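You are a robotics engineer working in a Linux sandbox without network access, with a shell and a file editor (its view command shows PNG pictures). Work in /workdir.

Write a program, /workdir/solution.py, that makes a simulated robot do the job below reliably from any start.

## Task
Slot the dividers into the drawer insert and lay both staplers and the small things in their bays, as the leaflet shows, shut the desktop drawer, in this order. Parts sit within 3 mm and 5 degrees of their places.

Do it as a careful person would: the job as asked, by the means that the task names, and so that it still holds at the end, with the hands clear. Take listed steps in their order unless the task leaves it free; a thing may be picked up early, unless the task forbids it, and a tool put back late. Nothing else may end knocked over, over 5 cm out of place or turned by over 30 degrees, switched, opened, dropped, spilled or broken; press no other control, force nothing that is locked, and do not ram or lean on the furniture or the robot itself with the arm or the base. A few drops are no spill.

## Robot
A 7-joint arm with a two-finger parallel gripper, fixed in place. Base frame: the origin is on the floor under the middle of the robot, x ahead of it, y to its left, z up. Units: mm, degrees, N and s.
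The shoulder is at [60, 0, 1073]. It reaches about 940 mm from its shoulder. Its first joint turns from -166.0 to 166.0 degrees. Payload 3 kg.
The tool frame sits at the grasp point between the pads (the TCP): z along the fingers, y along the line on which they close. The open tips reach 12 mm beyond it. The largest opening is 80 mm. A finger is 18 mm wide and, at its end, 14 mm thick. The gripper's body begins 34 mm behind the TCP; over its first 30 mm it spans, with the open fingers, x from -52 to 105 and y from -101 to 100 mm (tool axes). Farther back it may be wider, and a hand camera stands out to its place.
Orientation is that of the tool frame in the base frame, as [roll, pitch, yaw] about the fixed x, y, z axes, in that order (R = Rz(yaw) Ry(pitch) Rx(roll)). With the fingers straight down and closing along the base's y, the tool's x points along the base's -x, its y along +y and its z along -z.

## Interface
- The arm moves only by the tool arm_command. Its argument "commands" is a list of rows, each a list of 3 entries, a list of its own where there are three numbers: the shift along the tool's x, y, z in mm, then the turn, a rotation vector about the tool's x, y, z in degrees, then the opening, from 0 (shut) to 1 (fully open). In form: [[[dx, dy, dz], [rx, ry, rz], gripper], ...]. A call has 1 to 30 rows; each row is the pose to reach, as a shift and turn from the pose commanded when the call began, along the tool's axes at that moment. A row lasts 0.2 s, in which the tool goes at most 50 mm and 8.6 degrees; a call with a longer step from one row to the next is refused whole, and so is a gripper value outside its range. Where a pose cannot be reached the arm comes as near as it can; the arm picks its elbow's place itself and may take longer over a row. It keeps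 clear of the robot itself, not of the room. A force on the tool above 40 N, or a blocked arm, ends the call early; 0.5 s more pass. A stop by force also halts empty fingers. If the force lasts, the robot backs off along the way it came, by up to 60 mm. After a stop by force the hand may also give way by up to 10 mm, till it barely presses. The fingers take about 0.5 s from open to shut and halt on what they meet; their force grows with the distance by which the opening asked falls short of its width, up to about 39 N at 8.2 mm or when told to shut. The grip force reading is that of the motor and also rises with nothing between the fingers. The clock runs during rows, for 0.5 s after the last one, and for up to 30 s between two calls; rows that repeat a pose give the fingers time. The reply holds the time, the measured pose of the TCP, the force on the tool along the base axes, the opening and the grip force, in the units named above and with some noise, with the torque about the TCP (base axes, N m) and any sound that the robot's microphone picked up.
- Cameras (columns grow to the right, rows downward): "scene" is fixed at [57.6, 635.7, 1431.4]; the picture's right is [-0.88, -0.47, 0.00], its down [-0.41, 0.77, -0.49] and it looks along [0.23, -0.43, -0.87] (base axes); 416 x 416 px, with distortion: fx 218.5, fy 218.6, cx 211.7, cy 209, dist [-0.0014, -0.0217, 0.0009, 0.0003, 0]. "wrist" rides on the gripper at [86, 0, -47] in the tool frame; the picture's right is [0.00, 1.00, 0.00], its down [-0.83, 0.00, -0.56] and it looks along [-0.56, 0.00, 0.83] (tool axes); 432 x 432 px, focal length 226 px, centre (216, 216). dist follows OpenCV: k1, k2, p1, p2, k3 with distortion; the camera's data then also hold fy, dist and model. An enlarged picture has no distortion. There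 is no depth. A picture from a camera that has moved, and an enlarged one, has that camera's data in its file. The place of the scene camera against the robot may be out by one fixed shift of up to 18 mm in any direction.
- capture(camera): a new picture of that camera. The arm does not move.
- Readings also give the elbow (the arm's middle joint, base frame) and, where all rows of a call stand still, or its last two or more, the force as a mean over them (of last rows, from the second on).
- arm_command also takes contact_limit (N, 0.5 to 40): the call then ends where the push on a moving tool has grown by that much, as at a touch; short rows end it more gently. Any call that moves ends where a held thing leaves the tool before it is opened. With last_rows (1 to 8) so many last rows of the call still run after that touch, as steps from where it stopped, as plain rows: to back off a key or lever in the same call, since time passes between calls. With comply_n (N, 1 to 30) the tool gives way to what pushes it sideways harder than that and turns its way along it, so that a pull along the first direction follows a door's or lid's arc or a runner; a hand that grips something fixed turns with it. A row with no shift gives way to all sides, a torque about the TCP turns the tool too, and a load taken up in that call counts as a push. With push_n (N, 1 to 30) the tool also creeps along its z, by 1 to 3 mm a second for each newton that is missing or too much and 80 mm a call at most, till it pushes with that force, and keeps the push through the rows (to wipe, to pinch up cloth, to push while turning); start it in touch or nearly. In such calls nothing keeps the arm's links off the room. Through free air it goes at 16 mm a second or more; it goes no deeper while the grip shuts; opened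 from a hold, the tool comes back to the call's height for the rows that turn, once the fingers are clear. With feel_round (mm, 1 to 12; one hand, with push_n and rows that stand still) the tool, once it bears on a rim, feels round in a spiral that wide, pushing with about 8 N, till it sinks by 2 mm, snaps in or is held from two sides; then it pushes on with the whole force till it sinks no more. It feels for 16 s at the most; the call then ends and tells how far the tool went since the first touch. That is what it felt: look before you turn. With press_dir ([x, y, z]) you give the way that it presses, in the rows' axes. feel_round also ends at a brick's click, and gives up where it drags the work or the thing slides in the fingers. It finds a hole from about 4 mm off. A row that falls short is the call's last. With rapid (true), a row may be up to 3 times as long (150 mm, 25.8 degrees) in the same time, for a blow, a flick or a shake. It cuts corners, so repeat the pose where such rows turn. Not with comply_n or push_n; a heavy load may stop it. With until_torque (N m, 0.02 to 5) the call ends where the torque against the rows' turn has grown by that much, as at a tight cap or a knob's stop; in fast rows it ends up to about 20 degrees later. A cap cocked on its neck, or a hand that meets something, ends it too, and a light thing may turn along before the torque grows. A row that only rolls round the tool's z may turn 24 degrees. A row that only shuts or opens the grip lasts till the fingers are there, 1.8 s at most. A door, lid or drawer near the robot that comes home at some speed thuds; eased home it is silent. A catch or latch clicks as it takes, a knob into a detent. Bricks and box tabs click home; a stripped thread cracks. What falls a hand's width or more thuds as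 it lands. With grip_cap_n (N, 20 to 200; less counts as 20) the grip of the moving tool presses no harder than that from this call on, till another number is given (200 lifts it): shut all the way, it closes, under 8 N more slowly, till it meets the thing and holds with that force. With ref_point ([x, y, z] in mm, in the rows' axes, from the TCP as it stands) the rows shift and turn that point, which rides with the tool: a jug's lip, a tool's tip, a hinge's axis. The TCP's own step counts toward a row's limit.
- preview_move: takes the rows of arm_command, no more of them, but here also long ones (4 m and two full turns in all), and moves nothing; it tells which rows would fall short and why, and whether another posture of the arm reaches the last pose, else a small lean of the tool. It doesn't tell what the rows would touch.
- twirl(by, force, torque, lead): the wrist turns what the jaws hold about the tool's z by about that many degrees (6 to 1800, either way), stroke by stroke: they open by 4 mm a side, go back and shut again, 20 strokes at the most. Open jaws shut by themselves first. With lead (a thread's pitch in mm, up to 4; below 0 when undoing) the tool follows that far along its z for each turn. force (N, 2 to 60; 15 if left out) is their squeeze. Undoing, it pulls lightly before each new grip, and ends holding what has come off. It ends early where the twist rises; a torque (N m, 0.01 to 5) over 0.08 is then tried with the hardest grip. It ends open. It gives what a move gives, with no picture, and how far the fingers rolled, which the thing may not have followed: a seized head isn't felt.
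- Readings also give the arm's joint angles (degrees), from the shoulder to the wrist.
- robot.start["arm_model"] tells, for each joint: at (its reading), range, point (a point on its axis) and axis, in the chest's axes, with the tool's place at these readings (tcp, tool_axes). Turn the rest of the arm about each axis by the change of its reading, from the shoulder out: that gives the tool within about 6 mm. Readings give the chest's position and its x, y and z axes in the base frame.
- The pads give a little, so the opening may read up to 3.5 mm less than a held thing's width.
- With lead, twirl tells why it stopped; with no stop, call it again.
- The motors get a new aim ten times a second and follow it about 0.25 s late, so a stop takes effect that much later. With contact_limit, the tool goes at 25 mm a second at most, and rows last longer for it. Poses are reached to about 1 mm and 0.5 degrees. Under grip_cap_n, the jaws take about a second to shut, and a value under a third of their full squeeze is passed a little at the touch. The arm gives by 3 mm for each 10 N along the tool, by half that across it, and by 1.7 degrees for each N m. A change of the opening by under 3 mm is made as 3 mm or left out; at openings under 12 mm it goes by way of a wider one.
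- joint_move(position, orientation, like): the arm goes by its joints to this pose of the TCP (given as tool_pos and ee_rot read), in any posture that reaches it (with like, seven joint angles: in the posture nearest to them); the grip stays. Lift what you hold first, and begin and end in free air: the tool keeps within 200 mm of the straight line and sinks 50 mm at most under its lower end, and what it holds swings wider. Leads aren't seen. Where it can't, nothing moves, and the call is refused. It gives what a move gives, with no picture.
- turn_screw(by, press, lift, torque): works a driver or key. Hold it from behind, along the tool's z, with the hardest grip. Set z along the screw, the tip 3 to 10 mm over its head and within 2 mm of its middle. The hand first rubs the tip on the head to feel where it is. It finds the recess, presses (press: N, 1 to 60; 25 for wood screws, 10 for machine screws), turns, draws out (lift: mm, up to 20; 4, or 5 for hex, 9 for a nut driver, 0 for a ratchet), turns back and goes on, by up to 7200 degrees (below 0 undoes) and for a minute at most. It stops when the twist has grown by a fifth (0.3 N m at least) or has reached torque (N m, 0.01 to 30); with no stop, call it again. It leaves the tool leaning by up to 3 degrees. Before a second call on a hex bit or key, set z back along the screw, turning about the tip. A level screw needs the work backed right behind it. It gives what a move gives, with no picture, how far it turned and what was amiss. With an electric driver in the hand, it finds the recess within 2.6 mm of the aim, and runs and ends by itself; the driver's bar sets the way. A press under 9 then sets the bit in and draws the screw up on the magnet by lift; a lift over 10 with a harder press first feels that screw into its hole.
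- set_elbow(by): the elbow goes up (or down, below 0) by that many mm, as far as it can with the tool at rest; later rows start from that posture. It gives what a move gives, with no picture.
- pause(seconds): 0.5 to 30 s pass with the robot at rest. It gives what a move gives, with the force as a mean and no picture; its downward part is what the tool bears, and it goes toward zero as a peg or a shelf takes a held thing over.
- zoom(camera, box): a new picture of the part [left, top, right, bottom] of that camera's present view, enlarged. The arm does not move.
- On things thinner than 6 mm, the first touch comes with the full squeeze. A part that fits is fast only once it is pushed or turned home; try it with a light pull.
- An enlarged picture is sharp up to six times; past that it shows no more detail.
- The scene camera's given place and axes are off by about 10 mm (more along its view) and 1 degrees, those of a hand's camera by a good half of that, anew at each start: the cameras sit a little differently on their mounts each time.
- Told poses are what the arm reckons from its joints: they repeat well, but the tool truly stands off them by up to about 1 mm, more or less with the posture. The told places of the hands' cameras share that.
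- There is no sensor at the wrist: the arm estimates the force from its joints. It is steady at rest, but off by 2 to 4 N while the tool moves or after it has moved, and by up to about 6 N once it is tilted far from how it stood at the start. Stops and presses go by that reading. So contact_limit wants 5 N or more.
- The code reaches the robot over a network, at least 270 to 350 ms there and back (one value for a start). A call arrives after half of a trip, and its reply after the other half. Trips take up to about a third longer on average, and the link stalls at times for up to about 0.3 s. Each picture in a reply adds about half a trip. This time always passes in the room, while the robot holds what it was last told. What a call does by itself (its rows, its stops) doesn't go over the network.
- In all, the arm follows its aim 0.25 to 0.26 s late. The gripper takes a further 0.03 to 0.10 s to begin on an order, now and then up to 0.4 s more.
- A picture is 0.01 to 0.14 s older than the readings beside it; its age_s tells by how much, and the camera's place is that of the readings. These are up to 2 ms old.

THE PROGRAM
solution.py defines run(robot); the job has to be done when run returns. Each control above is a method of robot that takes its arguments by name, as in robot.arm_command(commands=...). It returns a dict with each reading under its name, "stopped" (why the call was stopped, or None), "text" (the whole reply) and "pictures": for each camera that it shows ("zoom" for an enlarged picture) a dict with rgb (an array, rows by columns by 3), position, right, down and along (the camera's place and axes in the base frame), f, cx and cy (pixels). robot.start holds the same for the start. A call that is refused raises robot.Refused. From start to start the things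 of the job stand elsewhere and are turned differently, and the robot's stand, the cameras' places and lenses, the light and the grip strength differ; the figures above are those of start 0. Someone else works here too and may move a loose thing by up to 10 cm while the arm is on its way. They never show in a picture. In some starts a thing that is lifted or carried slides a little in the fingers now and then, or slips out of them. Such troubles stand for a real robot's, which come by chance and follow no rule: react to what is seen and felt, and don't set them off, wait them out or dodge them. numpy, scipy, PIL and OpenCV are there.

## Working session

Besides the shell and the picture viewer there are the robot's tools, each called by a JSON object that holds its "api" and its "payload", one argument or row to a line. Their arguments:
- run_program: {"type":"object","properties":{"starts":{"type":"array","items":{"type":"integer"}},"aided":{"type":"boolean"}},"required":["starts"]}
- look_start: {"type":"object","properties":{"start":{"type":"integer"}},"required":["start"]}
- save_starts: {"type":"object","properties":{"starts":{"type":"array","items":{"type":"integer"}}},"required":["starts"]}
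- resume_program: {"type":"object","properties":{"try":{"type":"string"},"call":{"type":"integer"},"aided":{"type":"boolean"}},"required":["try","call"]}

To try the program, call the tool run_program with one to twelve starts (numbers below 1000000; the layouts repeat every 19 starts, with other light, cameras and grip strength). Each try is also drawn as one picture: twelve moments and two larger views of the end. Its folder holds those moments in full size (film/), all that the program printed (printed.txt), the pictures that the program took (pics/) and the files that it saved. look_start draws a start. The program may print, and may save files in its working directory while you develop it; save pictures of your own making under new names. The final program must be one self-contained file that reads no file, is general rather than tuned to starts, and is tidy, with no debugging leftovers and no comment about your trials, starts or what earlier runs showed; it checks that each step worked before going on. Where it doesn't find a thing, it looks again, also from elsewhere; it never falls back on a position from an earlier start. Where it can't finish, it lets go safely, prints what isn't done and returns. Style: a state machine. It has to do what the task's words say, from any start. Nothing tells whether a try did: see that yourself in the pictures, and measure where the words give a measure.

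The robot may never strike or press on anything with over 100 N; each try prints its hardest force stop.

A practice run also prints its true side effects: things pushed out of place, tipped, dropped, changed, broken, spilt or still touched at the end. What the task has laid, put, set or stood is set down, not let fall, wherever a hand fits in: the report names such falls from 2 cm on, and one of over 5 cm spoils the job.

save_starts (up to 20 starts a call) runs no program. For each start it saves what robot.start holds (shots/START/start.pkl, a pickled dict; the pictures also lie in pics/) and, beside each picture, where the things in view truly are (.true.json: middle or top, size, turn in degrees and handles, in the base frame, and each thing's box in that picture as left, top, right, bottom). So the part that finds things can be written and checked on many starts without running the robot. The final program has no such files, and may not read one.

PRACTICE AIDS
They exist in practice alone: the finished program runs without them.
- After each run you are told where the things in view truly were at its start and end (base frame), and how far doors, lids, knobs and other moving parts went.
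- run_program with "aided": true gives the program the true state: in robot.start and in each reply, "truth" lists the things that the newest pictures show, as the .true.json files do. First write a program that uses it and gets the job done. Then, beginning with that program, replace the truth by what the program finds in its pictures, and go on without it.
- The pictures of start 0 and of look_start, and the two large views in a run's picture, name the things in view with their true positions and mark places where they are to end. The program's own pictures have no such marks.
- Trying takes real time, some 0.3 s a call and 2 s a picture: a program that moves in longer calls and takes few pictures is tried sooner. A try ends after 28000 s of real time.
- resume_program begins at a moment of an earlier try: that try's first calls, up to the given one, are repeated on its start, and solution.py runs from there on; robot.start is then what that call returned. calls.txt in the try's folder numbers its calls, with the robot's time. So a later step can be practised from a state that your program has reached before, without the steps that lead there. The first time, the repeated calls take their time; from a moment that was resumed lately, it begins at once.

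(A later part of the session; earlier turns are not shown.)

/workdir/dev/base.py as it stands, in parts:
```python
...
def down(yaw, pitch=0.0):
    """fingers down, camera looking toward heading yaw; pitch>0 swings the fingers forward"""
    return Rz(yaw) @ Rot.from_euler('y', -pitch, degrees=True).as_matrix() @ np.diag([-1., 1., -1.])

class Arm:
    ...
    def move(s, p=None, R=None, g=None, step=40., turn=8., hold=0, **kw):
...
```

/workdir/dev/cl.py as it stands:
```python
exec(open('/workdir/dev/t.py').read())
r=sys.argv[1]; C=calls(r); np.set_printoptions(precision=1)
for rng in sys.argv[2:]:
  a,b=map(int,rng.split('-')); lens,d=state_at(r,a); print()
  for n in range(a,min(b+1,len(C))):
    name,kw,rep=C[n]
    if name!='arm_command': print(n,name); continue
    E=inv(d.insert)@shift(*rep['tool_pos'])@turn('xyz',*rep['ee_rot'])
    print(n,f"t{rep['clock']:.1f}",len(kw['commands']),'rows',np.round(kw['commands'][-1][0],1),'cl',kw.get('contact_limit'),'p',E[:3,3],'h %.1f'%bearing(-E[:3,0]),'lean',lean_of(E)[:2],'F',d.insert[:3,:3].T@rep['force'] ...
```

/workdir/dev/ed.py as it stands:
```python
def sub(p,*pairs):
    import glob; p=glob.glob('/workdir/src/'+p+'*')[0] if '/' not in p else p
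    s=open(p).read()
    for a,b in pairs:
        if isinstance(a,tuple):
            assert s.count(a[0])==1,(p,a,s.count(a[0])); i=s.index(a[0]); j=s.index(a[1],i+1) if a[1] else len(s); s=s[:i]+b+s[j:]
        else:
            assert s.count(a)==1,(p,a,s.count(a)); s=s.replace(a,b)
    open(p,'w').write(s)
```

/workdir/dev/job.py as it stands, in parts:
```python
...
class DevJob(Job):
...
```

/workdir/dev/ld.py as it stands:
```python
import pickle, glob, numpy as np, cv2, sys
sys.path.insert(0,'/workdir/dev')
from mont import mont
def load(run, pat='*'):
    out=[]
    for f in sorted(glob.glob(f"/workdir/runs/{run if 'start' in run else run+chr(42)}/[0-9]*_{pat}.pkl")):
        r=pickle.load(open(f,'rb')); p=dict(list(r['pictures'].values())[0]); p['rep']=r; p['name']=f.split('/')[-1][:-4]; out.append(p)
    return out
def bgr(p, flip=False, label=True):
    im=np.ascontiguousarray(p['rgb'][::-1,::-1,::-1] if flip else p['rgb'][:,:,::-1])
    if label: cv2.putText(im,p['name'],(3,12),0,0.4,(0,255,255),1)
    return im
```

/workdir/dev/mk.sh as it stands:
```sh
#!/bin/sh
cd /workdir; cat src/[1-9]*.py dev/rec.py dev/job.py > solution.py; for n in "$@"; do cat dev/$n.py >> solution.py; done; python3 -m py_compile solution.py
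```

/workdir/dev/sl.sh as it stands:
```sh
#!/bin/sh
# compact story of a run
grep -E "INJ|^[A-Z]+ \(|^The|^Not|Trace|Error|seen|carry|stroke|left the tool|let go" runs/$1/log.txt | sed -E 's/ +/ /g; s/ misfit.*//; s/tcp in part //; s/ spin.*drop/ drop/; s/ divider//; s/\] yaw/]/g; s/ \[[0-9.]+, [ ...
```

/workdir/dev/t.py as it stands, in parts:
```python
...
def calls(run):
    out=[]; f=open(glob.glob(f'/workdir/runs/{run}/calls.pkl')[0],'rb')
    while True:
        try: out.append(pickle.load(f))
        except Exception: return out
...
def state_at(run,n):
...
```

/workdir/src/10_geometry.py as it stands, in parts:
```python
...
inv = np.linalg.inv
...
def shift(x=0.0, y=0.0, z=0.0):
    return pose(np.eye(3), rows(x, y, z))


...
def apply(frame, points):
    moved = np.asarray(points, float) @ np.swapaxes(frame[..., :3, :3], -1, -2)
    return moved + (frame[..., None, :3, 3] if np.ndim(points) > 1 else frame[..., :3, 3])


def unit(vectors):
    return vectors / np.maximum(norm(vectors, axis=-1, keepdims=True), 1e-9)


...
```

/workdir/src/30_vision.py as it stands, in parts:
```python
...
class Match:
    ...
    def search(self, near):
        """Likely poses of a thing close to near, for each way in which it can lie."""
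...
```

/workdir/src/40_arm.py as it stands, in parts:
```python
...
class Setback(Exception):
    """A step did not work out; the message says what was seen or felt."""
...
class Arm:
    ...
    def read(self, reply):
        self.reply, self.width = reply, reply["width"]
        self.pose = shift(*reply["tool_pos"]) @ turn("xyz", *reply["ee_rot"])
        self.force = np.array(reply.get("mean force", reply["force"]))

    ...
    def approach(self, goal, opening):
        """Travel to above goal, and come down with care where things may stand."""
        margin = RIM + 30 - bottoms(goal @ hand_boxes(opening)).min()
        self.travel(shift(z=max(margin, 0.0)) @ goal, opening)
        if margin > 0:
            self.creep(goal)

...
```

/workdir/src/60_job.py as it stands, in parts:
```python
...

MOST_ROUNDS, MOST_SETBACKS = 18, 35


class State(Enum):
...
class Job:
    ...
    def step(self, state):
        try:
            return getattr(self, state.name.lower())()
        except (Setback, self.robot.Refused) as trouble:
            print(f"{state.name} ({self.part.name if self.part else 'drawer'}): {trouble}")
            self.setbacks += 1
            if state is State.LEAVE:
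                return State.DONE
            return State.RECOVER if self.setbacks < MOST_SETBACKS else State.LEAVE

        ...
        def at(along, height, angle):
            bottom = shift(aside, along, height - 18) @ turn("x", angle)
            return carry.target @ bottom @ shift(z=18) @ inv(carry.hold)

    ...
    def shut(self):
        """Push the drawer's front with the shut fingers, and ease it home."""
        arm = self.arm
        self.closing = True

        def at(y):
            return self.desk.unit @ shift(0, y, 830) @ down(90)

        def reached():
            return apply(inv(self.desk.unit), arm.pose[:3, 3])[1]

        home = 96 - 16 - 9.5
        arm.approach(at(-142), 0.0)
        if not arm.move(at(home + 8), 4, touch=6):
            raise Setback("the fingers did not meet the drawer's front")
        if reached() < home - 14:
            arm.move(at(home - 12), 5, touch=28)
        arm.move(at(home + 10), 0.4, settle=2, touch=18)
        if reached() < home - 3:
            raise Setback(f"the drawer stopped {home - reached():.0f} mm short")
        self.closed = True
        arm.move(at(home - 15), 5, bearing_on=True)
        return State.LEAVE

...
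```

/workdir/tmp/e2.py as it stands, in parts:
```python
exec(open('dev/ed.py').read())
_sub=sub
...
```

View /workdir/runs/029_start83/film.png

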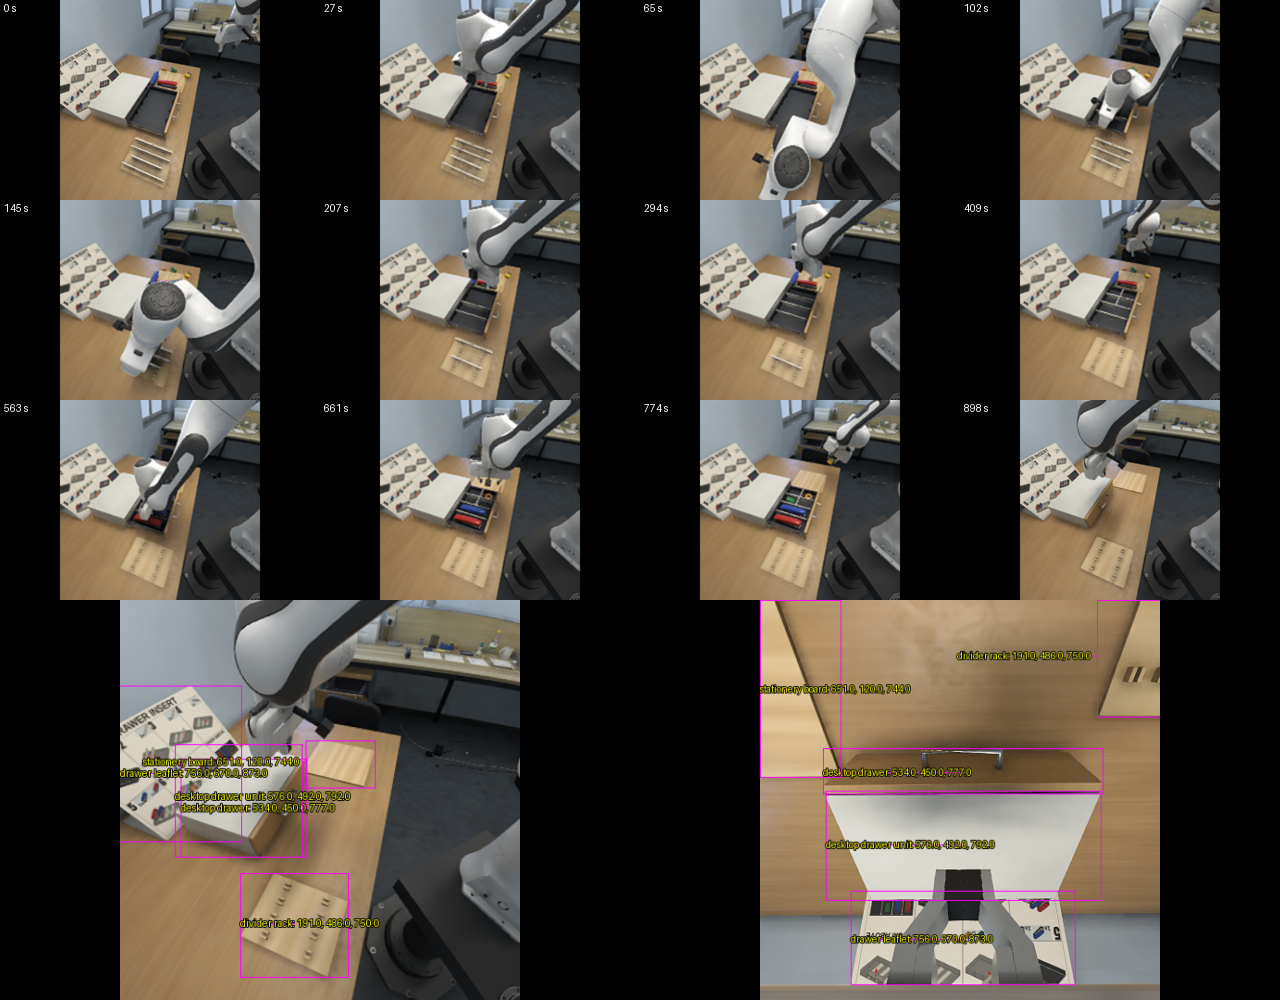

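```bash
cd /workdir && python3 dev/cl.py 029_start76 398-405 | cut -c1-190;  python3 dev/cl.py 029_start85 395-398 | cut -c1-190; python3 dev/cl.py 029_start83 404-408 | cut -c1-190; grep -h "heard" runs/029*/log.txt | sed 's/.*heard//' | sort | uniq -c
```

```text
398 t849.7 19 rows [-74.8   0.    0. ] cl 6 p [  -3.  -126.   829.8] h 90.1 lean [0.1 0.2] F [-1.3  0.4  2.7] w 0.0 stopped in row 6: the force on the tool chang
399 t854.4 19 rows [-94.3   0.1   0. ] cl 28 p [ -2.  -35.4 829.7] h 89.7 lean [-0.1 -0.2] F [  1.8 -11.2   5.3] w 0.0 
400 t858.8 18 rows [-89.3   0.1   0. ] cl 28 p [ -1.4  54.3 829.7] h 89.7 lean [-0.  -0.2] F [  0.7 -12.7   4. ] w 0.0 
401 t863.4 19 rows [-7.6  0.   0. ] cl 18 p [ -1.6  62.3 829.8] h 89.7 lean [-0.  -0.1] F [  1.  -12.9   3.8] w 0.0 
402 t868.0 19 rows [-7.6  0.   0. ] cl 18 p [ -1.4  69.6 829.8] h 89.7 lean [-0.  -0.1] F [  2.5 -10.8   4.4] w 0.0 
403 t872.7 19 rows [-6.8  0.   0. ] cl 18 p [ -1.4  73.6 829.8] h 89.6 lean [ 0.1 -0.1] F [  4.3 -23.9   8.3] w 0.0 
404 t874.5 5 rows [25. -0. -0.] cl None p [ -3.6  54.8 830.4] h 90.0 lean [ 0. -0.] F [-1.1  0.1  0.7] w 0.0 
405 t876.7 7 rows [  0.  -0. -30.] cl None p [ -3.2  54.8 859.9] h 90.0 lean [ 0. -0.] F [-1.9  0.9 -0.4] w 0.0 

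395 t844.1 19 rows [-74.8   0.   -0. ] cl 6 p [ -1.7 -68.8 829.9] h 90.2 lean [-0.1 -0.1] F [ 1.9 -5.3  1.9] w 0.0 
396 t848.8 19 rows [-74.8   0.   -0. ] cl 6 p [ -1.7   4.8 830.5] h 90.2 lean [-0.2 -0.1] F [ 2.  -4.7  2.8] w 0.0 
397 t853.5 18 rows [-70.9   0.   -0. ] cl 6 p [ -2.3  73.9 830.4] h 90.1 lean [-0.1 -0.1] F [ 2.4 -1.7  1.4] w 0.0 stopped in row 18: the force on the tool chan
398 t857.0 17 rows [-5.8  0.  -0. ] cl 18 p [ -2.1  74.  830.6] h 90.1 lean [-0.1 -0.1] F [ 2.1 -2.1  2.3] w 0.0 stopped in row 14: the force on the tool chan

404 t876.8 18 rows [-89.2   0.    0. ] cl 28 p [ -0.4  54.6 829.3] h 90.7 lean [-0.1  0.1] F [ -3.3 -10.9   2.3] w 0.0 
405 t881.7 20 rows [-7.9  0.   0. ] cl 18 p [ -0.6  62.3 829.6] h 90.7 lean [-0.2  0.1] F [ -4.2 -12.6   2.1] w 0.0 
406 t886.3 19 rows [-7.5  0.   0. ] cl 18 p [ -0.6  69.2 829.7] h 90.7 lean [-0.2  0.1] F [ -3.9 -11.7   2.7] w 0.0 
407 t891.0 19 rows [-6.7  0.   0. ] cl 18 p [ -0.5  74.6 829.4] h 90.7 lean [-0.1  0.1] F [ -2.3 -18.6   3.4] w 0.0 
408 t893.1 6 rows [25. -0.  0.] cl None p [  0.5  55.1 830.2] h 90.4 lean [-0.   0.1] F [-1.7  0.4  0.8] w 0.0 
      6 : thud
```

```bash
cd /workdir && cat > tmp/q.py <<'E'
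exec(open('/workdir/dev/t.py').read())
import re
for path in sorted(glob.glob('/workdir/runs/02[469]*')):
    r=path.split('/')[-1]; log=open(path+'/log.txt').read(); m=re.search(r'\[(\d+) [^\n]*\] SHUT',log); e=re.search(r'\[(\d+) [^\n]*\] LEAVE',log)
    if not m: continue
    try: C=calls(r)
    except Exception: continue
    lens,d=state_at(r,10**6); a,b=int(m[1]),int(e[1])
    out=[(apply(inv(d.unit),np.array(c[2]['tool_pos']))[1], d.unit[:3,1]@c[2]['force'],bool(c[2]['stopped'])) for c in C[a+1:b]]
    print(r[-2:],' '.join('%.1f/%.0f%s'%(y,f,'*'*s) for y,f,s in out[-5:]),'thud' in log[m.start():])
E
python3 tmp/q.py
```

```text
36 -125.4/-0* -32.3/-6 56.7/-6 68.7/-7 74.7/-2* False
38 -125.2/-1* -33.5/-10 56.0/-6 67.5/-9 74.6/-23 False
40 -124.0/-0* -32.6/-6 55.9/-8 67.6/-6 75.1/-18 False
41 -125.2/0* -33.4/-8 56.5/-9 67.6/-9 74.8/-20 False
42 -125.0/0* -32.2/-4 57.3/-4 69.4/-6 74.9/-5* True
43 -124.9/0* -34.6/-12 55.1/-12 67.0/-11 74.9/-19 True
59 -32.6/-6 56.5/-6 64.2/-8 72.1/-6 74.3/-2* False
60 -33.3/-8 56.5/-7 64.2/-7 71.4/-6 75.1/-17 True
72 -33.1/-8 56.3/-7 64.0/-8 71.8/-7 74.9/-3* True
76 -34.4/-11 55.2/-13 63.2/-13 70.6/-11 74.6/-24 True
77 -34.7/-13 54.8/-14 63.3/-14 70.4/-14 74.3/-25 False
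78 -32.9/-5 56.0/-5 64.1/-5 71.3/-6 74.6/-17 False
79 -32.2/-6 56.7/-5 65.2/-6 72.0/-6 74.8/-2* True
80 -32.8/-9 57.1/-10 64.2/-10 71.7/-11 74.6/-25 False
81 -32.5/-6 56.9/-6 64.6/-6 71.6/-5 74.8/-18 False
82 -32.1/-7 56.8/-7 64.6/-8 72.2/-6 75.0/-2* False
83 -34.3/-12 54.9/-11 62.6/-13 69.5/-12 74.9/-19 False
84 -34.6/-12 55.2/-12 63.4/-12 71.3/-12 74.2/-4* False
85 -141.8/-0 -68.0/-5 5.7/-5 74.7/-2* 74.8/-2* True
86 -34.4/-12 55.4/-12 63.3/-12 70.8/-11 74.7/-21 False
87 -34.0/-11 55.8/-10 63.8/-10 71.2/-11 74.8/-25 True
```

```bash
cd /workdir && cat > tmp/e.py <<'E'
exec(open('dev/ed.py').read())
sub('60',(('''        def reached():''','''        self.closed = True'''),'''        arm.approach(at(-142), 0.0)
        arm.move(at(SHUT_AT - 16), 4, touch=28)
        arm.move(at(SHUT_AT + 8), 0.4, settle=2, touch=16)
        missing = SHUT_AT - (inv(self.desk.unit) @ arm.pose)[1, 3]
        if missing > 3.5:
            raise Setback(f"the drawer stopped {missing:.0f} mm short")
        if missing < -5:
            raise Setback("the fingers did not meet the drawer's front")
'''),
("arm.move(at(home - 15), 5, bearing_on=True)","arm.move(at(SHUT_AT - 20), 5, bearing_on=True)"),
("MOST_ROUNDS, MOST_SETBACKS = 18, 35\n","MOST_ROUNDS, MOST_SETBACKS = 18, 35\nSHUT_AT = 74.5  # y of the TCP in the unit's frame when the fingers bear on the shut drawer\n"),
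("except (Setback, self.robot.Refused) as trouble:","except (Setback, self.robot.Refused, ValueError) as trouble:"))
E
python3 tmp/e.py; sed -n 1,260p src/30_vision.py
```

```text
# ---------------------------------------------------------------------------------------
# Seeing
# ---------------------------------------------------------------------------------------

def ramp(values, low, high):
    return np.clip((values - low) / (high - low), 0.0, 1.0)


def sample(image, pixels):
    """Bilinear values at an array of pixel positions; 0 outside the image."""
    x, y = pixels[..., 0], pixels[..., 1]
    inside = (x >= 0) & (y >= 0) & (x < image.shape[1] - 1) & (y < image.shape[0] - 1)
    x, y = np.where(inside, x, 0.0), np.where(inside, y, 0.0)
    i, j = y.astype(int), x.astype(int)
    a, b = y - i, x - j
    return inside * ((image[i, j] * (1 - b) + image[i, j + 1] * b) * (1 - a)
                     + (image[i + 1, j] * (1 - b) + image[i + 1, j + 1] * b) * a)


@dataclass
class Lens:
    """What is learnt about a camera: its offset from the told pose, and its colour cast."""
    mount: np.ndarray = field(default_factory=lambda: np.eye(4))
    gains: np.ndarray = field(default_factory=lambda: np.ones(3))


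class View:
    """A picture with its camera, and the hand as far as it stands in the way."""

    def __init__(self, picture, lens, hand=NO_BOXES):
        axes = np.array([picture["right"], picture["down"], picture["along"]], float).T
        self.told = pose(Rotation.from_matrix(axes).as_matrix(), picture["position"])
        self.lens, self.hand, self.focal = lens, hand, float(picture["f"])
        self.centre = np.array([picture["cx"], picture["cy"]], float) - 0.5
        rgb = np.asarray(picture["rgb"], np.float32)
        if picture.get("dist") is not None:
            matrix = np.array([[self.focal, 0, self.centre[0]], [0, self.focal, self.centre[1]], UP])
            rgb = cv2.undistort(rgb, matrix, np.array(picture["dist"], float))
        self.rgb = cv2.GaussianBlur(rgb, (0, 0), 0.8)
        self.maps = {}

    @property
    def camera(self):
        return self.told @ self.lens.mount

    def pixels(self, local):
        return local[..., :2] / np.maximum(local[..., 2:], 5.0) * self.focal + self.centre

    def project(self, points):
        return self.pixels(apply(inv(self.camera), points))

    def covers(self, points):
        pixels = self.project(points)
        return ((pixels > 4) & (pixels < np.array(self.rgb.shape[1::-1]) - 5)).all(-1)

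    def shows(self, points, screens=NO_BOXES):
        return self.covers(points) & ~hidden(self.camera[:3, 3], points, np.concatenate([self.hand, screens]))

    def map(self, kind):
        if kind not in self.maps:
            self.maps[kind] = colour_map(self.rgb * self.lens.gains.astype(np.float32), kind)
        return self.maps[kind]


def colour_map(rgb, kind):
    """How much each pixel looks like the given kind of surface, from 0 to about 1."""
    red, green, blue = np.moveaxis(rgb, -1, 0)
    light = rgb.mean(-1)
    a, b = (red - green) / (red + green + 20), (green - blue) / (green + blue + 20)
    wood, bright = ramp(a + b, 0.10, 0.18), ramp(light, 80, 115)
    level = np.average(light, weights=wood + 1e-6)
    return {
        "light": lambda: light / 60,
        "pale": lambda: rgb.min(-1) / 80,
        "wood": lambda: wood,
        "dark": lambda: (1 - wood) * ramp(light / level, 0.95, 0.7) * (light > 1),
        "white": lambda: (1 - wood) * ramp(light / level, 1.0, 1.25),
        "whitish": lambda: bright * ramp(np.hypot(a, b), 0.14, 0.08),
        "cream": lambda: bright * ramp(np.hypot(a, b), 0.11, 0.05),
        "ridge": lambda: bright * ramp(cv2.morphologyEx(rgb.min(-1), cv2.MORPH_TOPHAT, np.ones((13, 13))), 10, 30),
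        "red": lambda: ramp(a - 0.7 * np.maximum(b, 0), 0.06, 0.32),
        "blue": lambda: ramp(-b, 0.04, 0.22) * ramp(a - b, -0.1, 0.0) * ramp(a, 0.15, 0.05),
        "green": lambda: ramp(np.minimum(b, 0) - a, 0.02, 0.18),
        "orange": lambda: (ramp(a + 0.6 * b, 0.22, 0.40) * ramp(a - 0.33 * b, 0.0, 0.03)
                           * ramp(b - 0.6 * a, 0.0, 0.05)),
        "yellow": lambda: ramp(b - a, 0.10, 0.24) * ramp(a - 0.42 * b, 0.0, -0.03) * ramp(a, -0.07, -0.02),
    }[kind]()


def edge_samples(view, frame, edges, screens, spacing=4.0):
    """Visible points along directed edges, and the image normals towards the darker side."""
    to_camera = inv(view.camera) @ frame
    ends = view.pixels(apply(to_camera, edges))
    counts = np.clip(norm(ends[:, 1] - ends[:, 0], axis=1) / spacing, 1, 120).astype(int)
    which = np.repeat(np.arange(len(edges)), counts)
    share = np.array([(k + 0.5) / n for n in counts for k in range(n)]).reshape(-1, 1)
    along = (edges[:, 1] - edges[:, 0])[which]
    points = edges[which, 0] + share * along
    ahead = unit(view.pixels(apply(to_camera, points + unit(along)))
                 - view.pixels(apply(to_camera, points)))
    seen = view.shows(apply(frame, points), screens)
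    return points[seen], (ahead[:, ::-1] * (-1, 1))[seen]


def nearest_steps(image, pixels, normals, reach):
    """Offset (pixels) and strength of the best fall of the image along each normal."""
    span = int(min(reach.max(), 40)) + 2
    offsets = np.arange(-span - 1, span + 2)
    spots = pixels[:, None] + offsets[:, None] * normals[:, None]
    profile = sample(image, np.clip(spots, 0, np.array(image.shape[::-1]) - 1.01))
    fall, offsets = (profile[:, :-2] - profile[:, 2:]) / 2, offsets[1:-1]
    peak = (fall[:, 1:-1] >= fall[:, :-2]) & (fall[:, 1:-1] > fall[:, 2:])
    closeness = np.maximum(1 - (offsets[1:-1] / (reach[:, None] + 1)) ** 2, 0)
    merit = peak * fall[:, 1:-1] * closeness
    each, best = np.arange(len(fall)), merit.argmax(1) + 1
    before, top, after = fall[each, best - 1], fall[each, best], fall[each, best + 1]
    fraction = np.clip(0.5 * (after - before) / np.maximum(2 * top - before - after, 1e-6), -1, 1)
    return offsets[best] + fraction, np.where(merit.max(1) > 0, top, 0.0)


@dataclass
class Fit:
    pose: np.ndarray
    support: float = 0.0
    count: int = 0


def fit_edges(views, outline, frame, slack, reaches, screens=NO_BOXES, mount_slack=None, noise=1.0):
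    """Move frame until its outline lies on the edges in the views.

    outline(view, frame) gives directed edges by kind of colour map. slack says how far each of
    the frame's six freedoms may be off; with mount_slack the camera's mount is adjusted as well.
    """
    lens = views[0].lens
    first_frame, first_mount = frame, lens.mount
    scale = np.r_[slack, np.zeros(6) if mount_slack is None else mount_slack]
    basis = np.diag(scale)[scale > 0]
    values = np.zeros(len(basis))

    def unpack(trial):
        change = trial @ basis
        return first_frame @ twist(change[:6]), first_mount @ twist(change[6:])

    def misses(trial, matches):
        body, mount = unpack(trial)
        return np.concatenate([
            ((view.pixels(apply(inv(view.told @ mount) @ body, points)) - found) * normals).sum(1)
            for view, points, found, normals in matches])

    for reach in reaches:
        matches, strengths, sizes = [], [], []
        for view, kind, edges in [(v, *item) for v in views for item in outline(v, frame).items()]:
            points, normals = edge_samples(view, frame, edges, screens)
            if len(points):
                local = apply(inv(view.camera) @ frame, points)
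                pixels, size = view.pixels(local), local[:, 2] / view.focal
                offset, strength = nearest_steps(
                    view.map(kind), pixels, normals, np.maximum(reach / size, 2.0))
                matches.append((view, points, pixels + offset[:, None] * normals, normals))
                strengths.append(strength)
                sizes.append(size)
        if not matches:
            return Fit(first_frame)
        trust, size = ramp(np.concatenate(strengths), 0.015, 0.05), np.concatenate(sizes)
        for spread in (reach, reach / 2, reach / 4, reach / 4):
            miss = misses(values, matches) * size
            slope = np.array([misses(values + step, matches) * size - miss
                              for step in 1e-3 * np.eye(len(values))]).T / 1e-3
            weighted = slope.T * trust / (noise + noise * (miss / spread) ** 2) ** 2
            values -= np.linalg.solve(weighted @ slope + np.eye(len(values)), weighted @ miss + values)
        frame, lens.mount = unpack(values)
    close = abs(misses(values, matches)) * size < np.maximum(1.0, size)
    return Fit(frame, float(np.mean(close & (trust > 0.3))), len(close))


def climb(score, start, spread, rounds=10, crowd=200):
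    """The pose near start with the best score, by random search that narrows round by round."""
    chance = np.random.default_rng(0)
    mean, cover = np.zeros(6), np.diag(np.square(spread, dtype=float))
    best, best_score = mean, -np.inf
    for _ in range(rounds):
        trials = np.vstack([best, mean, chance.multivariate_normal(mean, cover, crowd)])
        scores = score(start @ twist(trials))
        elite = trials[np.argsort(-scores)[:crowd // 8]]
        best, best_score = elite[0], scores.max()
        cover = 0.15 * cover + 0.85 * (elite - mean).T @ (elite - mean) / len(elite)
        mean = elite.mean(0)
    return start @ twist(best), float(best_score)


def best_of(score, groups, spread):
    """The best pose and its score, climbing from the winners of the best few groups of poses."""
    winners = np.array([group[score(group).argmax()] for group in groups])
    return max((climb(score, winner, spread) for winner in winners[np.argsort(-score(winners))[:4]]),
               key=lambda found: found[1])


def lattice(xs, ys, z):
    return np.array([(x, y, z) for x in xs for y in ys], float)


DRAWER_PATTERN = (
    ("dark", lattice((-145, -120, 0, 120, 145), (-75, -50, 0, 70, 93), RIM)),
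    ("white", lattice((-158, -130, 0, 130, 158), (103, 130, 210, 300), UNIT_TOP)),
    ("wood", np.vstack([lattice((-150, -75, 0, 75, 150), (-113,), 841),
                        lattice((-185, 185), (-90, -30, 30), RIM),
                        lattice((-215, 215), (150, 250), UNIT_TOP)])))


def spot_drawer(view):
    """Rough pose of the open drawer, a dark tray before a white unit on wood, and its score."""
    def score(frames):
        to_camera = inv(view.camera) @ frames
        return np.prod([sample(view.map(kind), view.pixels(apply(to_camera, points))).mean(-1)
                        for kind, points in DRAWER_PATTERN], axis=0)

    places = [(x, y) for x in range(-300, 901, 25) for y in range(-900, 901, 25)
              if 300 < math.hypot(x, y) < 950]
    frames = [twist([(x, y, 0, 0, 0, yaw) for x, y in places]) for yaw in range(0, 360, 10)]
    return best_of(score, frames, (15, 15, 0, 0, 0, 5))


def spot_standing(views, standing, guess, most_turn, lookalikes):
    """The level frame round guess in which dividers stand at the given poses, by their pale tops."""
    points = np.vstack([apply(frame, lattice((0,), np.linspace(-0.48, 0.48, 12) * part.size[1], 18))
                        for part, frame in standing.items()])
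    ridges = [(view, cv2.GaussianBlur(view.map("ridge") * ~covered(view, lookalikes), (0, 0), 4)) for view in views]

    def score(frames):
        shown = sum(sample(ridge, view.pixels(apply(inv(view.camera) @ frames, points))).mean(-1)
                    for view, ridge in ridges)
        return shown * (1 + 0.02 * frames[:, :3, 0] @ guess[:3, 0])

    places = shift(*combinations(range(-120, 121, 5), range(-120, 121, 20)))
    groups = [guess @ turn("z", yaw) @ places for yaw in range(-most_turn, most_turn, 4)]
    return best_of(score, groups, (2, 8, 0, 0, 0, 2))[0]


def insert_outline(view, frame):
    """The floor and the rim of the insert, both lighter than the walls between them."""
    floor = loop(-INNER_X, INNER_X, -INNER_Y, INNER_Y, FLOOR)
    rim = loop(-INNER_X, INNER_X, -INNER_Y, INNER_Y, RIM)[:, ::-1]
    eye = apply(inv(frame), view.camera[:3, 3])
    inward = np.cross(UP, unit(floor[:, 1] - floor[:, 0]))
    facing = ((eye - floor[:, 0]) * inward).sum(1) > 0.12 * (eye[2] - FLOOR)
    return {"light": np.concatenate([floor[facing], rim[facing]])}


def unit_outline(view, frame):
    return {"white": loop(-165, 165, 96, 320, UNIT_TOP)[[0, 1, 3]]}


def drawer_outline(view, frame):
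    return {"wood": loop(-153, 153, -105, 96, 796)[[0, 1, 3], ::-1], **unit_outline(view, frame)}


def edge_sides(mesh, eye):
    """1 or -1 for the edges with the body's colour on their left or right only, else 0."""
    left, right = (eye @ mesh[:, k].T > (mesh[:, 0] * mesh[:, k]).sum(1) for k in (2, 3))
    return left.astype(int) - right
```

```bash
cd /workdir && cat > dev/pushin.py <<'E'

_inj.update(rows=17)
_push = dict(at=int(_rng.integers(2, 16)), n=0)
_chk = DevJob.check
def _check2(self):
    _push['n'] += 1
    if _push['n'] == _push['at']:
        by = float(_rng.uniform(6, 30)); arm = self.arm; print('  INJECTED push-in', by)
        at = lambda y: self.desk.unit @ shift(0, y, 830) @ down(90)
        arm.approach(at(-142), 0.0); arm.move(at(-125 + by), 4, touch=28); arm.move(at(-142), 5, bearing_on=True)
    return _chk(self)
DevJob.check = _check2
E
dev/mk.sh drop pushin; df -h . | tail -1; du -sh runs
```

```text
/dev/vda        252G  4.0G   78G   5% /
2.6G	runs
```

{"api": "run_program", "payload": {
  "starts": [88,89,90,91,92,93,94,95],
  "aided": true
}}

```text
start 88: the program ran to its end; ended at 1239 s after 570 calls; force stops 0; side effects: none; picture: runs/030_start88/film.png
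truly, at the start (base frame, mm): plain divider middle [212.0, 732.0, 766.0], turned -52.0 degrees; plain divider middle [257.0, 675.0, 766.0], turned -52.0 degrees; notched divider middle [279.0, 646.0, 766.0], turned -52.0 degrees; short divider middle [236.0, 704.0, 766.0], turned -52.0 degrees; red stapler middle [594.0, 318.0, 773.0], turned 135.0 degrees; blue stapler middle [593.0, 221.0, 773.0], turned -39.0 degrees; yellow staple refill middle [678.0, 176.0, 759.0], turned 47.0 degrees; green staple remover middle [753.0, 276.0, 765.0], turned -70.0 degrees; orange tape roll middle [773.0, 191.0, 754.0], turned -130.0 degrees; desktop drawer middle [393.0, 450.0, 777.0], slid to 200.0 (shut 0.0, open 200.0); drawer insert middle [429.0, 486.0, 776.0], turned -45.0 degrees; divider rack middle [246.0, 689.0, 750.0], turned -52.0 degrees; desktop drawer unit middle [576.0, 633.0, 792.0], turned -45.0 degrees
truly, at the end (base frame, mm): plain divider middle [521.0, 678.0, 781.0], turned -45.0 degrees; plain divider middle [571.0, 628.0, 781.0], turned -45.0 degrees; notched divider middle [621.0, 578.0, 781.0], turned -45.0 degrees; short divider middle [623.0, 576.0, 781.0], turned -135.0 degrees; red stapler middle [495.0, 704.0, 788.0], turned 135.0 degrees; blue stapler middle [546.0, 654.0, 788.0], turned 135.0 degrees; yellow staple refill middle [563.0, 569.0, 774.0], turned -45.0 degrees; green staple remover middle [630.0, 637.0, 780.0], turned -45.0 degrees; orange tape roll middle [615.0, 517.0, 772.0], turned 84.0 degrees; desktop drawer middle [534.0, 591.0, 777.0], slid to -0.0 (shut 0.0, open 200.0); desktop drawer unit middle [576.0, 633.0, 792.0], turned -45.0 degrees; drawer insert middle [572.0, 627.0, 776.0], turned -45.0 degrees; divider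 rack middle [245.0, 690.0, 750.0], turned -54.0 degrees; stationery board middle [651.0, 262.0, 744.0], turned -45.0 degrees; drawer leaflet middle [771.0, 785.0, 873.0], turned -42.0 degrees
truly, parts that move: desktop drawer slides from 0 (shut) to 200 (open) mm: 200 at the start, -0 to 200 on the way, -0 at the end

start 89: the program ran to its end; ended at 1125 s after 550 calls; force stops 0; side effects: none; picture: runs/030_start89/film.png
truly, at the start (base frame, mm): plain divider middle [199.0, 584.0, 766.0], turned -34.0 degrees; plain divider middle [259.0, 544.0, 766.0], turned -34.0 degrees; notched divider middle [288.0, 524.0, 766.0], turned -34.0 degrees; short divider middle [229.0, 565.0, 766.0], turned -34.0 degrees; red stapler middle [629.0, 212.0, 773.0], turned 135.0 degrees; blue stapler middle [709.0, 188.0, 773.0], turned 152.0 degrees; yellow staple refill middle [680.0, 7.0, 759.0], turned -44.0 degrees; green staple remover middle [739.0, 107.0, 765.0], turned -45.0 degrees; orange tape roll middle [844.0, 93.0, 749.0], turned -174.0 degrees; desktop drawer middle [428.0, 343.0, 777.0], slid to 200.0 (shut 0.0, open 200.0); drawer insert middle [465.0, 380.0, 776.0], turned -45.0 degrees; stationery board middle [686.0, 156.0, 744.0], turned -45.0 degrees; desktop drawer unit middle [612.0, 527.0, 792.0], turned -45.0 degrees
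truly, at the end (base frame, mm): plain divider middle [554.0, 571.0, 781.0], turned -45.0 degrees; plain divider middle [603.0, 521.0, 781.0], turned -45.0 degrees; notched divider middle [654.0, 471.0, 781.0], turned -45.0 degrees; short divider middle [655.0, 470.0, 781.0], turned -135.0 degrees; red stapler middle [529.0, 598.0, 788.0], turned 135.0 degrees; blue stapler middle [579.0, 547.0, 788.0], turned 134.0 degrees; yellow staple refill middle [595.0, 463.0, 774.0], turned -45.0 degrees; green staple remover middle [662.0, 530.0, 780.0], turned -45.0 degrees; orange tape roll middle [645.0, 410.0, 772.0], turned -24.0 degrees; desktop drawer middle [570.0, 485.0, 777.0], slid to -0.0 (shut 0.0, open 200.0); desktop drawer unit middle [612.0, 527.0, 792.0], turned -45.0 degrees; drawer insert middle [605.0, 520.0, 776.0], turned -45.0 degrees; divider rack middle [242.0, 555.0, 750.0], turned -35.0 degrees; stationery board middle [686.0, 156.0, 744.0], turned -45.0 degrees; drawer leaflet middle [779.0, 701.0, 873.0], turned -48.0 degrees
truly, parts that move: desktop drawer slides from 0 (shut) to 200 (open) mm: 200 at the start, -0 to 200 on the way, -0 at the end

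start 90: the program ran to its end; ended at 960 s after 427 calls; force stops 1, the hardest at 89 N; side effects: none; picture: runs/030_start90/film.png
truly, at the start (base frame, mm): plain divider middle [175.0, 700.0, 766.0], turned -54.0 degrees; plain divider middle [218.0, 642.0, 766.0], turned -54.0 degrees; notched divider middle [239.0, 613.0, 766.0], turned -54.0 degrees; short divider middle [197.0, 672.0, 766.0], turned -54.0 degrees; red stapler middle [753.0, 391.0, 773.0], turned 105.0 degrees; blue stapler middle [631.0, 246.0, 773.0], turned -47.0 degrees; yellow staple refill middle [720.0, 211.0, 759.0], turned -15.0 degrees; green staple remover middle [781.0, 179.0, 757.0], turned -45.0 degrees; orange tape roll middle [801.0, 288.0, 757.0], turned -122.0 degrees; desktop drawer middle [428.0, 485.0, 777.0], slid to 200.0 (shut 0.0, open 200.0); divider rack middle [207.0, 656.0, 750.0], turned -54.0 degrees; drawer insert middle [465.0, 521.0, 776.0], turned -45.0 degrees
truly, at the end (base frame, mm): plain divider middle [414.0, 572.0, 781.0], turned -45.0 degrees; plain divider middle [464.0, 523.0, 781.0], turned -45.0 degrees; notched divider middle [541.0, 554.0, 799.0], turned -45.0 degrees; red stapler middle [753.0, 391.0, 773.0], turned 105.0 degrees; blue stapler middle [631.0, 246.0, 773.0], turned -47.0 degrees; yellow staple refill middle [720.0, 211.0, 759.0], turned -15.0 degrees; green staple remover middle [781.0, 179.0, 757.0], turned -45.0 degrees; orange tape roll middle [801.0, 288.0, 757.0], turned -122.0 degrees; desktop drawer middle [429.0, 485.0, 777.0], slid to 200.0 (shut 0.0, open 200.0); drawer insert middle [465.0, 521.0, 776.0], turned -45.0 degrees; desktop drawer unit middle [612.0, 669.0, 792.0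], turned -45.0 degrees; divider rack middle [209.0, 654.0, 750.0], turned -53.0 degrees; stationery board middle [693.0, 300.0, 744.0], turned -45.0 degrees; drawer leaflet middle [719.0, 911.0, 873.0], turned -45.0 degrees
truly, parts that move: desktop drawer slides from 0 (shut) to 200 (open) mm: 200 at the start, 178.4 to 200 on the way, 200 at the end

start 91: the program ran to its end; ended at 1143 s after 549 calls; force stops 0; side effects: none; picture: runs/030_start91/film.png
truly, at the start (base frame, mm): plain divider middle [218.0, 799.0, 766.0], turned -50.0 degrees; plain divider middle [264.0, 744.0, 766.0], turned -50.0 degrees; notched divider middle [288.0, 716.0, 766.0], turned -50.0 degrees; short divider middle [242.0, 772.0, 766.0], turned -50.0 degrees; red stapler middle [594.0, 389.0, 773.0], turned 135.0 degrees; blue stapler middle [716.0, 471.0, 769.0], turned 46.0 degrees; yellow staple refill middle [593.0, 221.0, 759.0], turned -164.0 degrees; green staple remover middle [658.0, 277.0, 765.0], turned -146.0 degrees; orange tape roll middle [765.0, 345.0, 757.0], turned -45.0 degrees; desktop drawer middle [393.0, 520.0, 777.0], slid to 200.0 (shut 0.0, open 200.0); drawer insert middle [429.0, 557.0, 776.0], turned -45.0 degrees
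truly, at the end (base frame, mm): plain divider middle [519.0, 748.0, 781.0], turned -44.0 degrees; plain divider middle [569.0, 700.0, 781.0], turned -44.0 degrees; notched divider middle [620.0, 650.0, 781.0], turned -44.0 degrees; short divider middle [621.0, 648.0, 781.0], turned -134.0 degrees; blue stapler middle [545.0, 723.0, 788.0], turned 136.0 degrees; yellow staple refill middle [561.0, 641.0, 774.0], turned -44.0 degrees; green staple remover middle [628.0, 709.0, 780.0], turned -44.0 degrees; desktop drawer middle [534.0, 662.0, 777.0], slid to -0.0 (shut 0.0, open 200.0); desktop drawer unit middle [576.0, 704.0, 792.0], turned -45.0 degrees; drawer insert middle [570.0, 698.0, 776.0], turned -44.0 degrees; divider rack middle [253.0, 757.0, 750.0], turned -49.0 degrees; stationery board middle [650.0, 332.0, 744.0], turned -45.0 degrees; drawer leaflet middle [768.0, 869.0, 873.0], turned -44.0 degrees
truly, parts that move: desktop drawer slides from 0 (shut) to 200 (open) mm: 200 at the start, -0 to 200 on the way, -0 at the end

start 92: the program ran to its end; ended at 1468 s after 658 calls; force stops 0; side effects: none; picture: runs/030_start92/film.png
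truly, at the start (base frame, mm): plain divider middle [184.0, 627.0, 766.0], turned -54.0 degrees; plain divider middle [226.0, 568.0, 766.0], turned -54.0 degrees; notched divider middle [247.0, 539.0, 766.0], turned -54.0 degrees; short divider middle [206.0, 598.0, 766.0], turned -54.0 degrees; red stapler middle [594.0, 248.0, 773.0], turned 135.0 degrees; blue stapler middle [645.0, 197.0, 773.0], turned 135.0 degrees; yellow staple refill middle [608.0, 44.0, 756.0], turned -128.0 degrees; green staple remover middle [746.0, 103.0, 763.0], turned -98.0 degrees; orange tape roll middle [765.0, 204.0, 757.0], turned -45.0 degrees; desktop drawer middle [393.0, 379.0, 777.0], slid to 200.0 (shut 0.0, open 200.0); drawer insert middle [429.0, 415.0, 776.0], turned -45.0 degrees; stationery board middle [651.0, 191.0, 744.0], turned -45.0 degrees
truly, at the end (base frame, mm): notched divider middle [620.0, 510.0, 781.0], turned -45.0 degrees; short divider middle [621.0, 509.0, 781.0], turned -135.0 degrees; yellow staple refill middle [561.0, 501.0, 774.0], turned -45.0 degrees; orange tape roll middle [611.0, 449.0, 772.0], turned -42.0 degrees; desktop drawer middle [534.0, 520.0, 777.0], slid to -0.0 (shut 0.0, open 200.0); desktop drawer unit middle [576.0, 562.0, 792.0], turned -45.0 degrees; drawer insert middle [570.0, 559.0, 776.0], turned -45.0 degrees; divider rack middle [212.0, 588.0, 750.0], turned -56.0 degrees; stationery board middle [651.0, 191.0, 744.0], turned -45.0 degrees; drawer leaflet middle [738.0, 745.0, 873.0], turned -48.0 degrees
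truly, parts that move: desktop drawer slides from 0 (shut) to 200 (open) mm: 200 at the start, -0 to 200 on the way, -0 at the end

start 93: the program ran to its end; ended at 1114 s after 521 calls; force stops 0; side effects: none; picture: runs/030_start93/film.png
truly, at the start (base frame, mm): plain divider middle [246.0, 697.0, 766.0], turned -32.0 degrees; plain divider middle [307.0, 659.0, 766.0], turned -32.0 degrees; notched divider middle [338.0, 640.0, 766.0], turned -32.0 degrees; short divider middle [278.0, 680.0, 766.0], turned -32.0 degrees; red stapler middle [665.0, 318.0, 773.0], turned 135.0 degrees; blue stapler middle [736.0, 299.0, 773.0], turned -34.0 degrees; yellow staple refill middle [714.0, 107.0, 759.0], turned 47.0 degrees; green staple remover middle [771.0, 191.0, 765.0], turned -39.0 degrees; orange tape roll middle [836.0, 274.0, 757.0], turned -45.0 degrees; desktop drawer middle [464.0, 450.0, 777.0], slid to 200.0 (shut 0.0, open 200.0); drawer insert middle [500.0, 486.0, 776.0], turned -45.0 degrees; divider rack middle [292.0, 669.0, 750.0], turned -32.0 degrees; desktop drawer unit middle [647.0, 633.0, 792.0], turned -45.0 degrees
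truly, at the end (base frame, mm): plain divider middle [590.0, 678.0, 781.0], turned -45.0 degrees; plain divider middle [639.0, 628.0, 781.0], turned -45.0 degrees; notched divider middle [689.0, 577.0, 781.0], turned -45.0 degrees; short divider middle [690.0, 575.0, 781.0], turned -135.0 degrees; red stapler middle [563.0, 704.0, 788.0], turned 135.0 degrees; blue stapler middle [614.0, 653.0, 788.0], turned 134.0 degrees; yellow staple refill middle [630.0, 569.0, 774.0], turned -45.0 degrees; green staple remover middle [698.0, 637.0, 780.0], turned -45.0 degrees; orange tape roll middle [681.0, 516.0, 772.0], turned 97.0 degrees; desktop drawer middle [605.0, 591.0, 777.0], slid to -0.0 (shut 0.0, open 200.0); desktop drawer unit middle [647.0, 633.0, 792.0], turned -45.0 degrees; drawer insert middle [640.0, 627.0, 776.0], turned -45.0 degrees; divider rack middle [291.0, 670.0, 750.0], turned -32.0 degrees; stationery board middle [721.0, 262.0, 744.0], turned -45.0 degrees; drawer leaflet middle [820.0, 810.0, 873.0], turned -45.0 degrees
truly, parts that move: desktop drawer slides from 0 (shut) to 200 (open) mm: 200 at the start, -0 to 200 on the way, -0 at the end

start 94: the program ran to its end; ended at 1348 s after 622 calls; force stops 0; side effects: none; picture: runs/030_start94/film.png
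truly, at the start (base frame, mm): plain divider middle [163.0, 617.0, 766.0], turned -51.0 degrees; plain divider middle [208.0, 561.0, 766.0], turned -51.0 degrees; notched divider middle [231.0, 532.0, 766.0], turned -51.0 degrees; short divider middle [187.0, 590.0, 766.0], turned -51.0 degrees; red stapler middle [594.0, 247.0, 773.0], turned 135.0 degrees; blue stapler middle [567.0, 112.0, 773.0], turned -64.0 degrees; yellow staple refill middle [680.0, 209.0, 759.0], turned 46.0 degrees; green staple remover middle [742.0, 59.0, 757.0], turned 146.0 degrees; orange tape roll middle [765.0, 204.0, 757.0], turned -45.0 degrees; desktop drawer middle [393.0, 379.0, 777.0], slid to 200.0 (shut 0.0, open 200.0); drawer insert middle [429.0, 415.0, 776.0], turned -45.0 degrees; stationery board middle [651.0, 191.0, 744.0], turned -45.0 degrees; desktop drawer unit middle [576.0, 562.0, 792.0], turned -45.0 degrees; divider rack middle [197.0, 575.0, 750.0], turned -51.0 degrees
truly, at the end (base frame, mm): plain divider middle [522.0, 607.0, 781.0], turned -45.0 degrees; plain divider middle [571.0, 557.0, 781.0], turned -45.0 degrees; notched divider middle [622.0, 506.0, 781.0], turned -45.0 degrees; short divider middle [623.0, 505.0, 781.0], turned -135.0 degrees; red stapler middle [496.0, 632.0, 788.0], turned 135.0 degrees; blue stapler middle [547.0, 582.0, 788.0], turned 135.0 degrees; yellow staple refill middle [563.0, 498.0, 774.0], turned -45.0 degrees; green staple remover middle [630.0, 565.0, 780.0], turned -45.0 degrees; orange tape roll middle [615.0, 445.0, 772.0], turned 44.0 degrees; desktop drawer middle [534.0, 520.0, 777.0], slid to -0.0 (shut 0.0, open 200.0); desktop drawer unit middle [576.0, 562.0, 792.0], turned -45.0 degrees; drawer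 insert middle [572.0, 556.0, 776.0], turned -45.0 degrees; divider rack middle [196.0, 575.0, 750.0], turned -52.0 degrees; stationery board middle [651.0, 191.0, 744.0], turned -45.0 degrees; drawer leaflet middle [767.0, 720.0, 873.0], turned -46.0 degrees
truly, parts that move: desktop drawer slides from 0 (shut) to 200 (open) mm: 200 at the start, -0 to 200 on the way, -0 at the end

start 95: the program ran to its end; ended at 675 s after 322 calls; force stops 0; side effects: none; picture: runs/030_start95/film.png
truly, at the start (base frame, mm): plain divider middle [140.0, 727.0, 766.0], turned -59.0 degrees; plain divider middle [177.0, 666.0, 766.0], turned -59.0 degrees; notched divider middle [196.0, 635.0, 766.0], turned -59.0 degrees; short divider middle [160.0, 697.0, 766.0], turned -59.0 degrees; red stapler middle [559.0, 354.0, 773.0], turned 135.0 degrees; blue stapler middle [573.0, 270.0, 773.0], turned -48.0 degrees; yellow staple refill middle [641.0, 149.0, 758.0], turned 61.0 degrees; green staple remover middle [729.0, 223.0, 762.0], turned 41.0 degrees; orange tape roll middle [730.0, 310.0, 757.0], turned -45.0 degrees; desktop drawer middle [358.0, 485.0, 777.0], slid to 200.0 (shut 0.0, open 200.0); drawer insert middle [394.0, 521.0, 776.0], turned -45.0 degrees; divider rack middle [168.0, 681.0, 750.0], turned -59.0 degrees
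truly, at the end (base frame, mm): plain divider middle [342.0, 570.0, 781.0], turned -45.0 degrees; plain divider middle [392.0, 521.0, 781.0], turned -45.0 degrees; notched divider middle [442.0, 470.0, 781.0], turned 135.0 degrees; short divider middle [338.0, 622.0, 782.0], turned -135.0 degrees; red stapler middle [559.0, 354.0, 773.0], turned 135.0 degrees; blue stapler middle [573.0, 270.0, 773.0], turned -48.0 degrees; yellow staple refill middle [641.0, 149.0, 758.0], turned 61.0 degrees; green staple remover middle [729.0, 223.0, 762.0], turned 41.0 degrees; orange tape roll middle [730.0, 310.0, 757.0], turned -45.0 degrees; desktop drawer middle [358.0, 485.0, 777.0], slid to 200.0 (shut 0.0, open 200.0); drawer insert middle [393.0, 519.0, 776.0], turned -45.0 degrees; divider rack middle [169.0, 679.0, 750.0], turned -59.0 degrees; desktop drawer unit middle [541.0, 668.0, 792.0], turned -45.0 degrees
truly, parts that move: desktop drawer slides from 0 (shut) to 200 (open) mm: 200 at the start, 175.8 to 200 on the way, 200 at the end
```

```bash
cd /workdir; for r in runs/030*; do echo $r $(grep -c "INJECTED drop" $r/log.txt) $(grep -c "] REOPEN" $r/log.txt) $(tail -1 $r/log.txt | cut -c1-60); done; echo; dev/sl.sh 030_start90 | tail -32 | cut -c1-125; grep -n -i "force on the tool\|blocked" runs/030_start90/log.txt | grep -v "as was asked" | cut -c1-220; echo; dev/sl.sh 030_start95 | tail -12 | cut -c1-125
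```

```text
runs/030_start88 4 1 All parts are in place and the drawer is shut.
runs/030_start89 4 1 All parts are in place and the drawer is shut.
runs/030_start90 3 1 Not done: the notched divider is not in its place; the short
runs/030_start91 4 1 All parts are in place and the drawer is shut.
runs/030_start92 4 1 All parts are in place and the drawer is shut.
runs/030_start93 4 1 All parts are in place and the drawer is shut.
runs/030_start94 4 1 All parts are in place and the drawer is shut.
runs/030_start95 4 1 Not done: the short divider is not in its place; the red sta

 seen [-245.7 -124.3 762. ] -8.3 tilt 90.0 | TRUE [-245.5 -123.7 762. ] 76.9 tilt 90
 carry final False [ 6. -78. 0.] depth 8.0 open 52.0 w 36.0 lean 0 -> 0 drop 4
 let go at [ 0.1 100.1 850.8]
 seen [ 0.6 99.6 846. ] 90.1 tilt 90.0 | TRUE [ 1.1 99.2 846. ] 89.9 tilt 90
 carry final True [ 0. -8.8 14.2] depth 16.0 open 33.6 w 4.0 lean 50 -> 20 drop 0
TAKE (second plain): the fingers closed to 0.0 mm instead of 4 mm
 seen [-13.6 183.8 846. ] 92.9 tilt 90.0 | TRUE [-13.6 183.4 846. ] 89.9 tilt 90
 stroke True [-88.7 176.1 864.2] 162.9 tilt 160.0 -> [-73.2 116.9 864.2] -176.1 tilt 160.0 3
 seen [ -4.1 148.7 846. ] 112.2 tilt 90.0 | TRUE [ -3.8 149.5 846. ] 89.9 tilt 90
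 carry final False [-11. 60. -0.] depth 3.0 open 52.0 w 36.0 lean 0 -> 0 drop 0
 let go at [ -0. 100.2 845.8]
 seen [ 0.4 100.5 846. ] -90.1 tilt 90.0 | TRUE [ 1.1 100.7 846. ] 89.9 tilt 90
 carry final True [-0. 8.8 14.2] depth 16.0 open 33.6 w 4.0 lean 50 -> 20 drop 0
 let go at [ -2.7 -0.3 781.6]
 INJECTED push-in 22.296333366124507
 seen [ -2. 0. 781.] 0.0 tilt 0.0 | TRUE [ -2.4 -0.2 781. ] -0.4 tilt 0
 seen [-222.2 -94.2 766.5] -8.3 tilt 0.1 | TRUE [-221.5 -94.2 766. ] -8.4 tilt 0
 carry final True [ 0. -60. 10.] depth 20.0 open 20.0 w 4.0 lean 0 -> 0 drop 0
 INJECTED drop at [-178.7 -16. 898.9] -108.9 tilt 179.7
SQUARE (notched): it left the fingers
 seen [-261.2 -84.2 762. ] 179.2 tilt 90.0 | TRUE [-261.1 -84. 762. ] 45.6 tilt 90
 carry final False [-5.9 79. -0. ] depth 8.0 open 44.0 w 36.0 lean 10 -> 10 drop 6
 let go at [ 1. 99.7 852.2]
 seen [ -1.5 80.2 799.7] -93.8 tilt 98.4 | TRUE [ -1.2 79.7 801. ] -10.4 tilt 90
 stroke True [ -1.5 80.2 813.7] 96.2 tilt 180.0 -> [126.2 71.6 813.7] 96.2 tilt 180.0 8
 seen [ 31.1 77. 797.2] -93.9 tilt 98.0 | TRUE [ 31.3 76.7 799. ] -0.4 tilt 90
The notched leaves no room for the fingers.
 seen [ 31. 77.2 796.8] -93.9 tilt 98.4 | TRUE [ 31.3 76.7 799. ] -0.4 tilt 90
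The notched leaves no room for the fingers.
 seen [ 31.1 77.2 796.9] -93.8 tilt 98.1 | TRUE [ 31.3 76.7 799. ] -0.4 tilt 90
The notched leaves no room for the fingers.
Not done: the notched is not in its place; the short divider is not in its place; the red stapler is not in its place; the bl
129:  >> 175 stopped in row 1: the force on the tool passed its limit at 89 N (the readings are from after the st

LAY (short): it left the fingers
 seen [-234.8 -37.2 762. ] -14.5 tilt 90.0 | TRUE [-236. -37.5 762. ] 4.1 tilt 90
 carry final False [ 6. -0. 0.] depth 8.0 open 52.0 w 36.0 lean 0 -> 0 drop 4
 >> 292 stopped in row 7: the held thing left the tool; the commanded pose is now the measured one
LAY (short): it left the fingers
 seen [-111.5 33.5 782.2] 168.4 tilt 93.3 | TRUE [-113.1 33.5 782. ] -89.9 tilt 93
The short leaves no room for the fingers.
 seen [-111.6 33.5 782.4] 168.4 tilt 93.4 | TRUE [-113.1 33.5 782. ] -89.9 tilt 93
The short leaves no room for the fingers.
 seen [-111.5 33.3 782.6] 168.4 tilt 92.9 | TRUE [-113.1 33.5 782. ] -89.9 tilt 93
The short leaves no room for the fingers.
Not done: the short is not in its place; the red stapler is not in its place; the blue stapler is not in its place; the orang
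```

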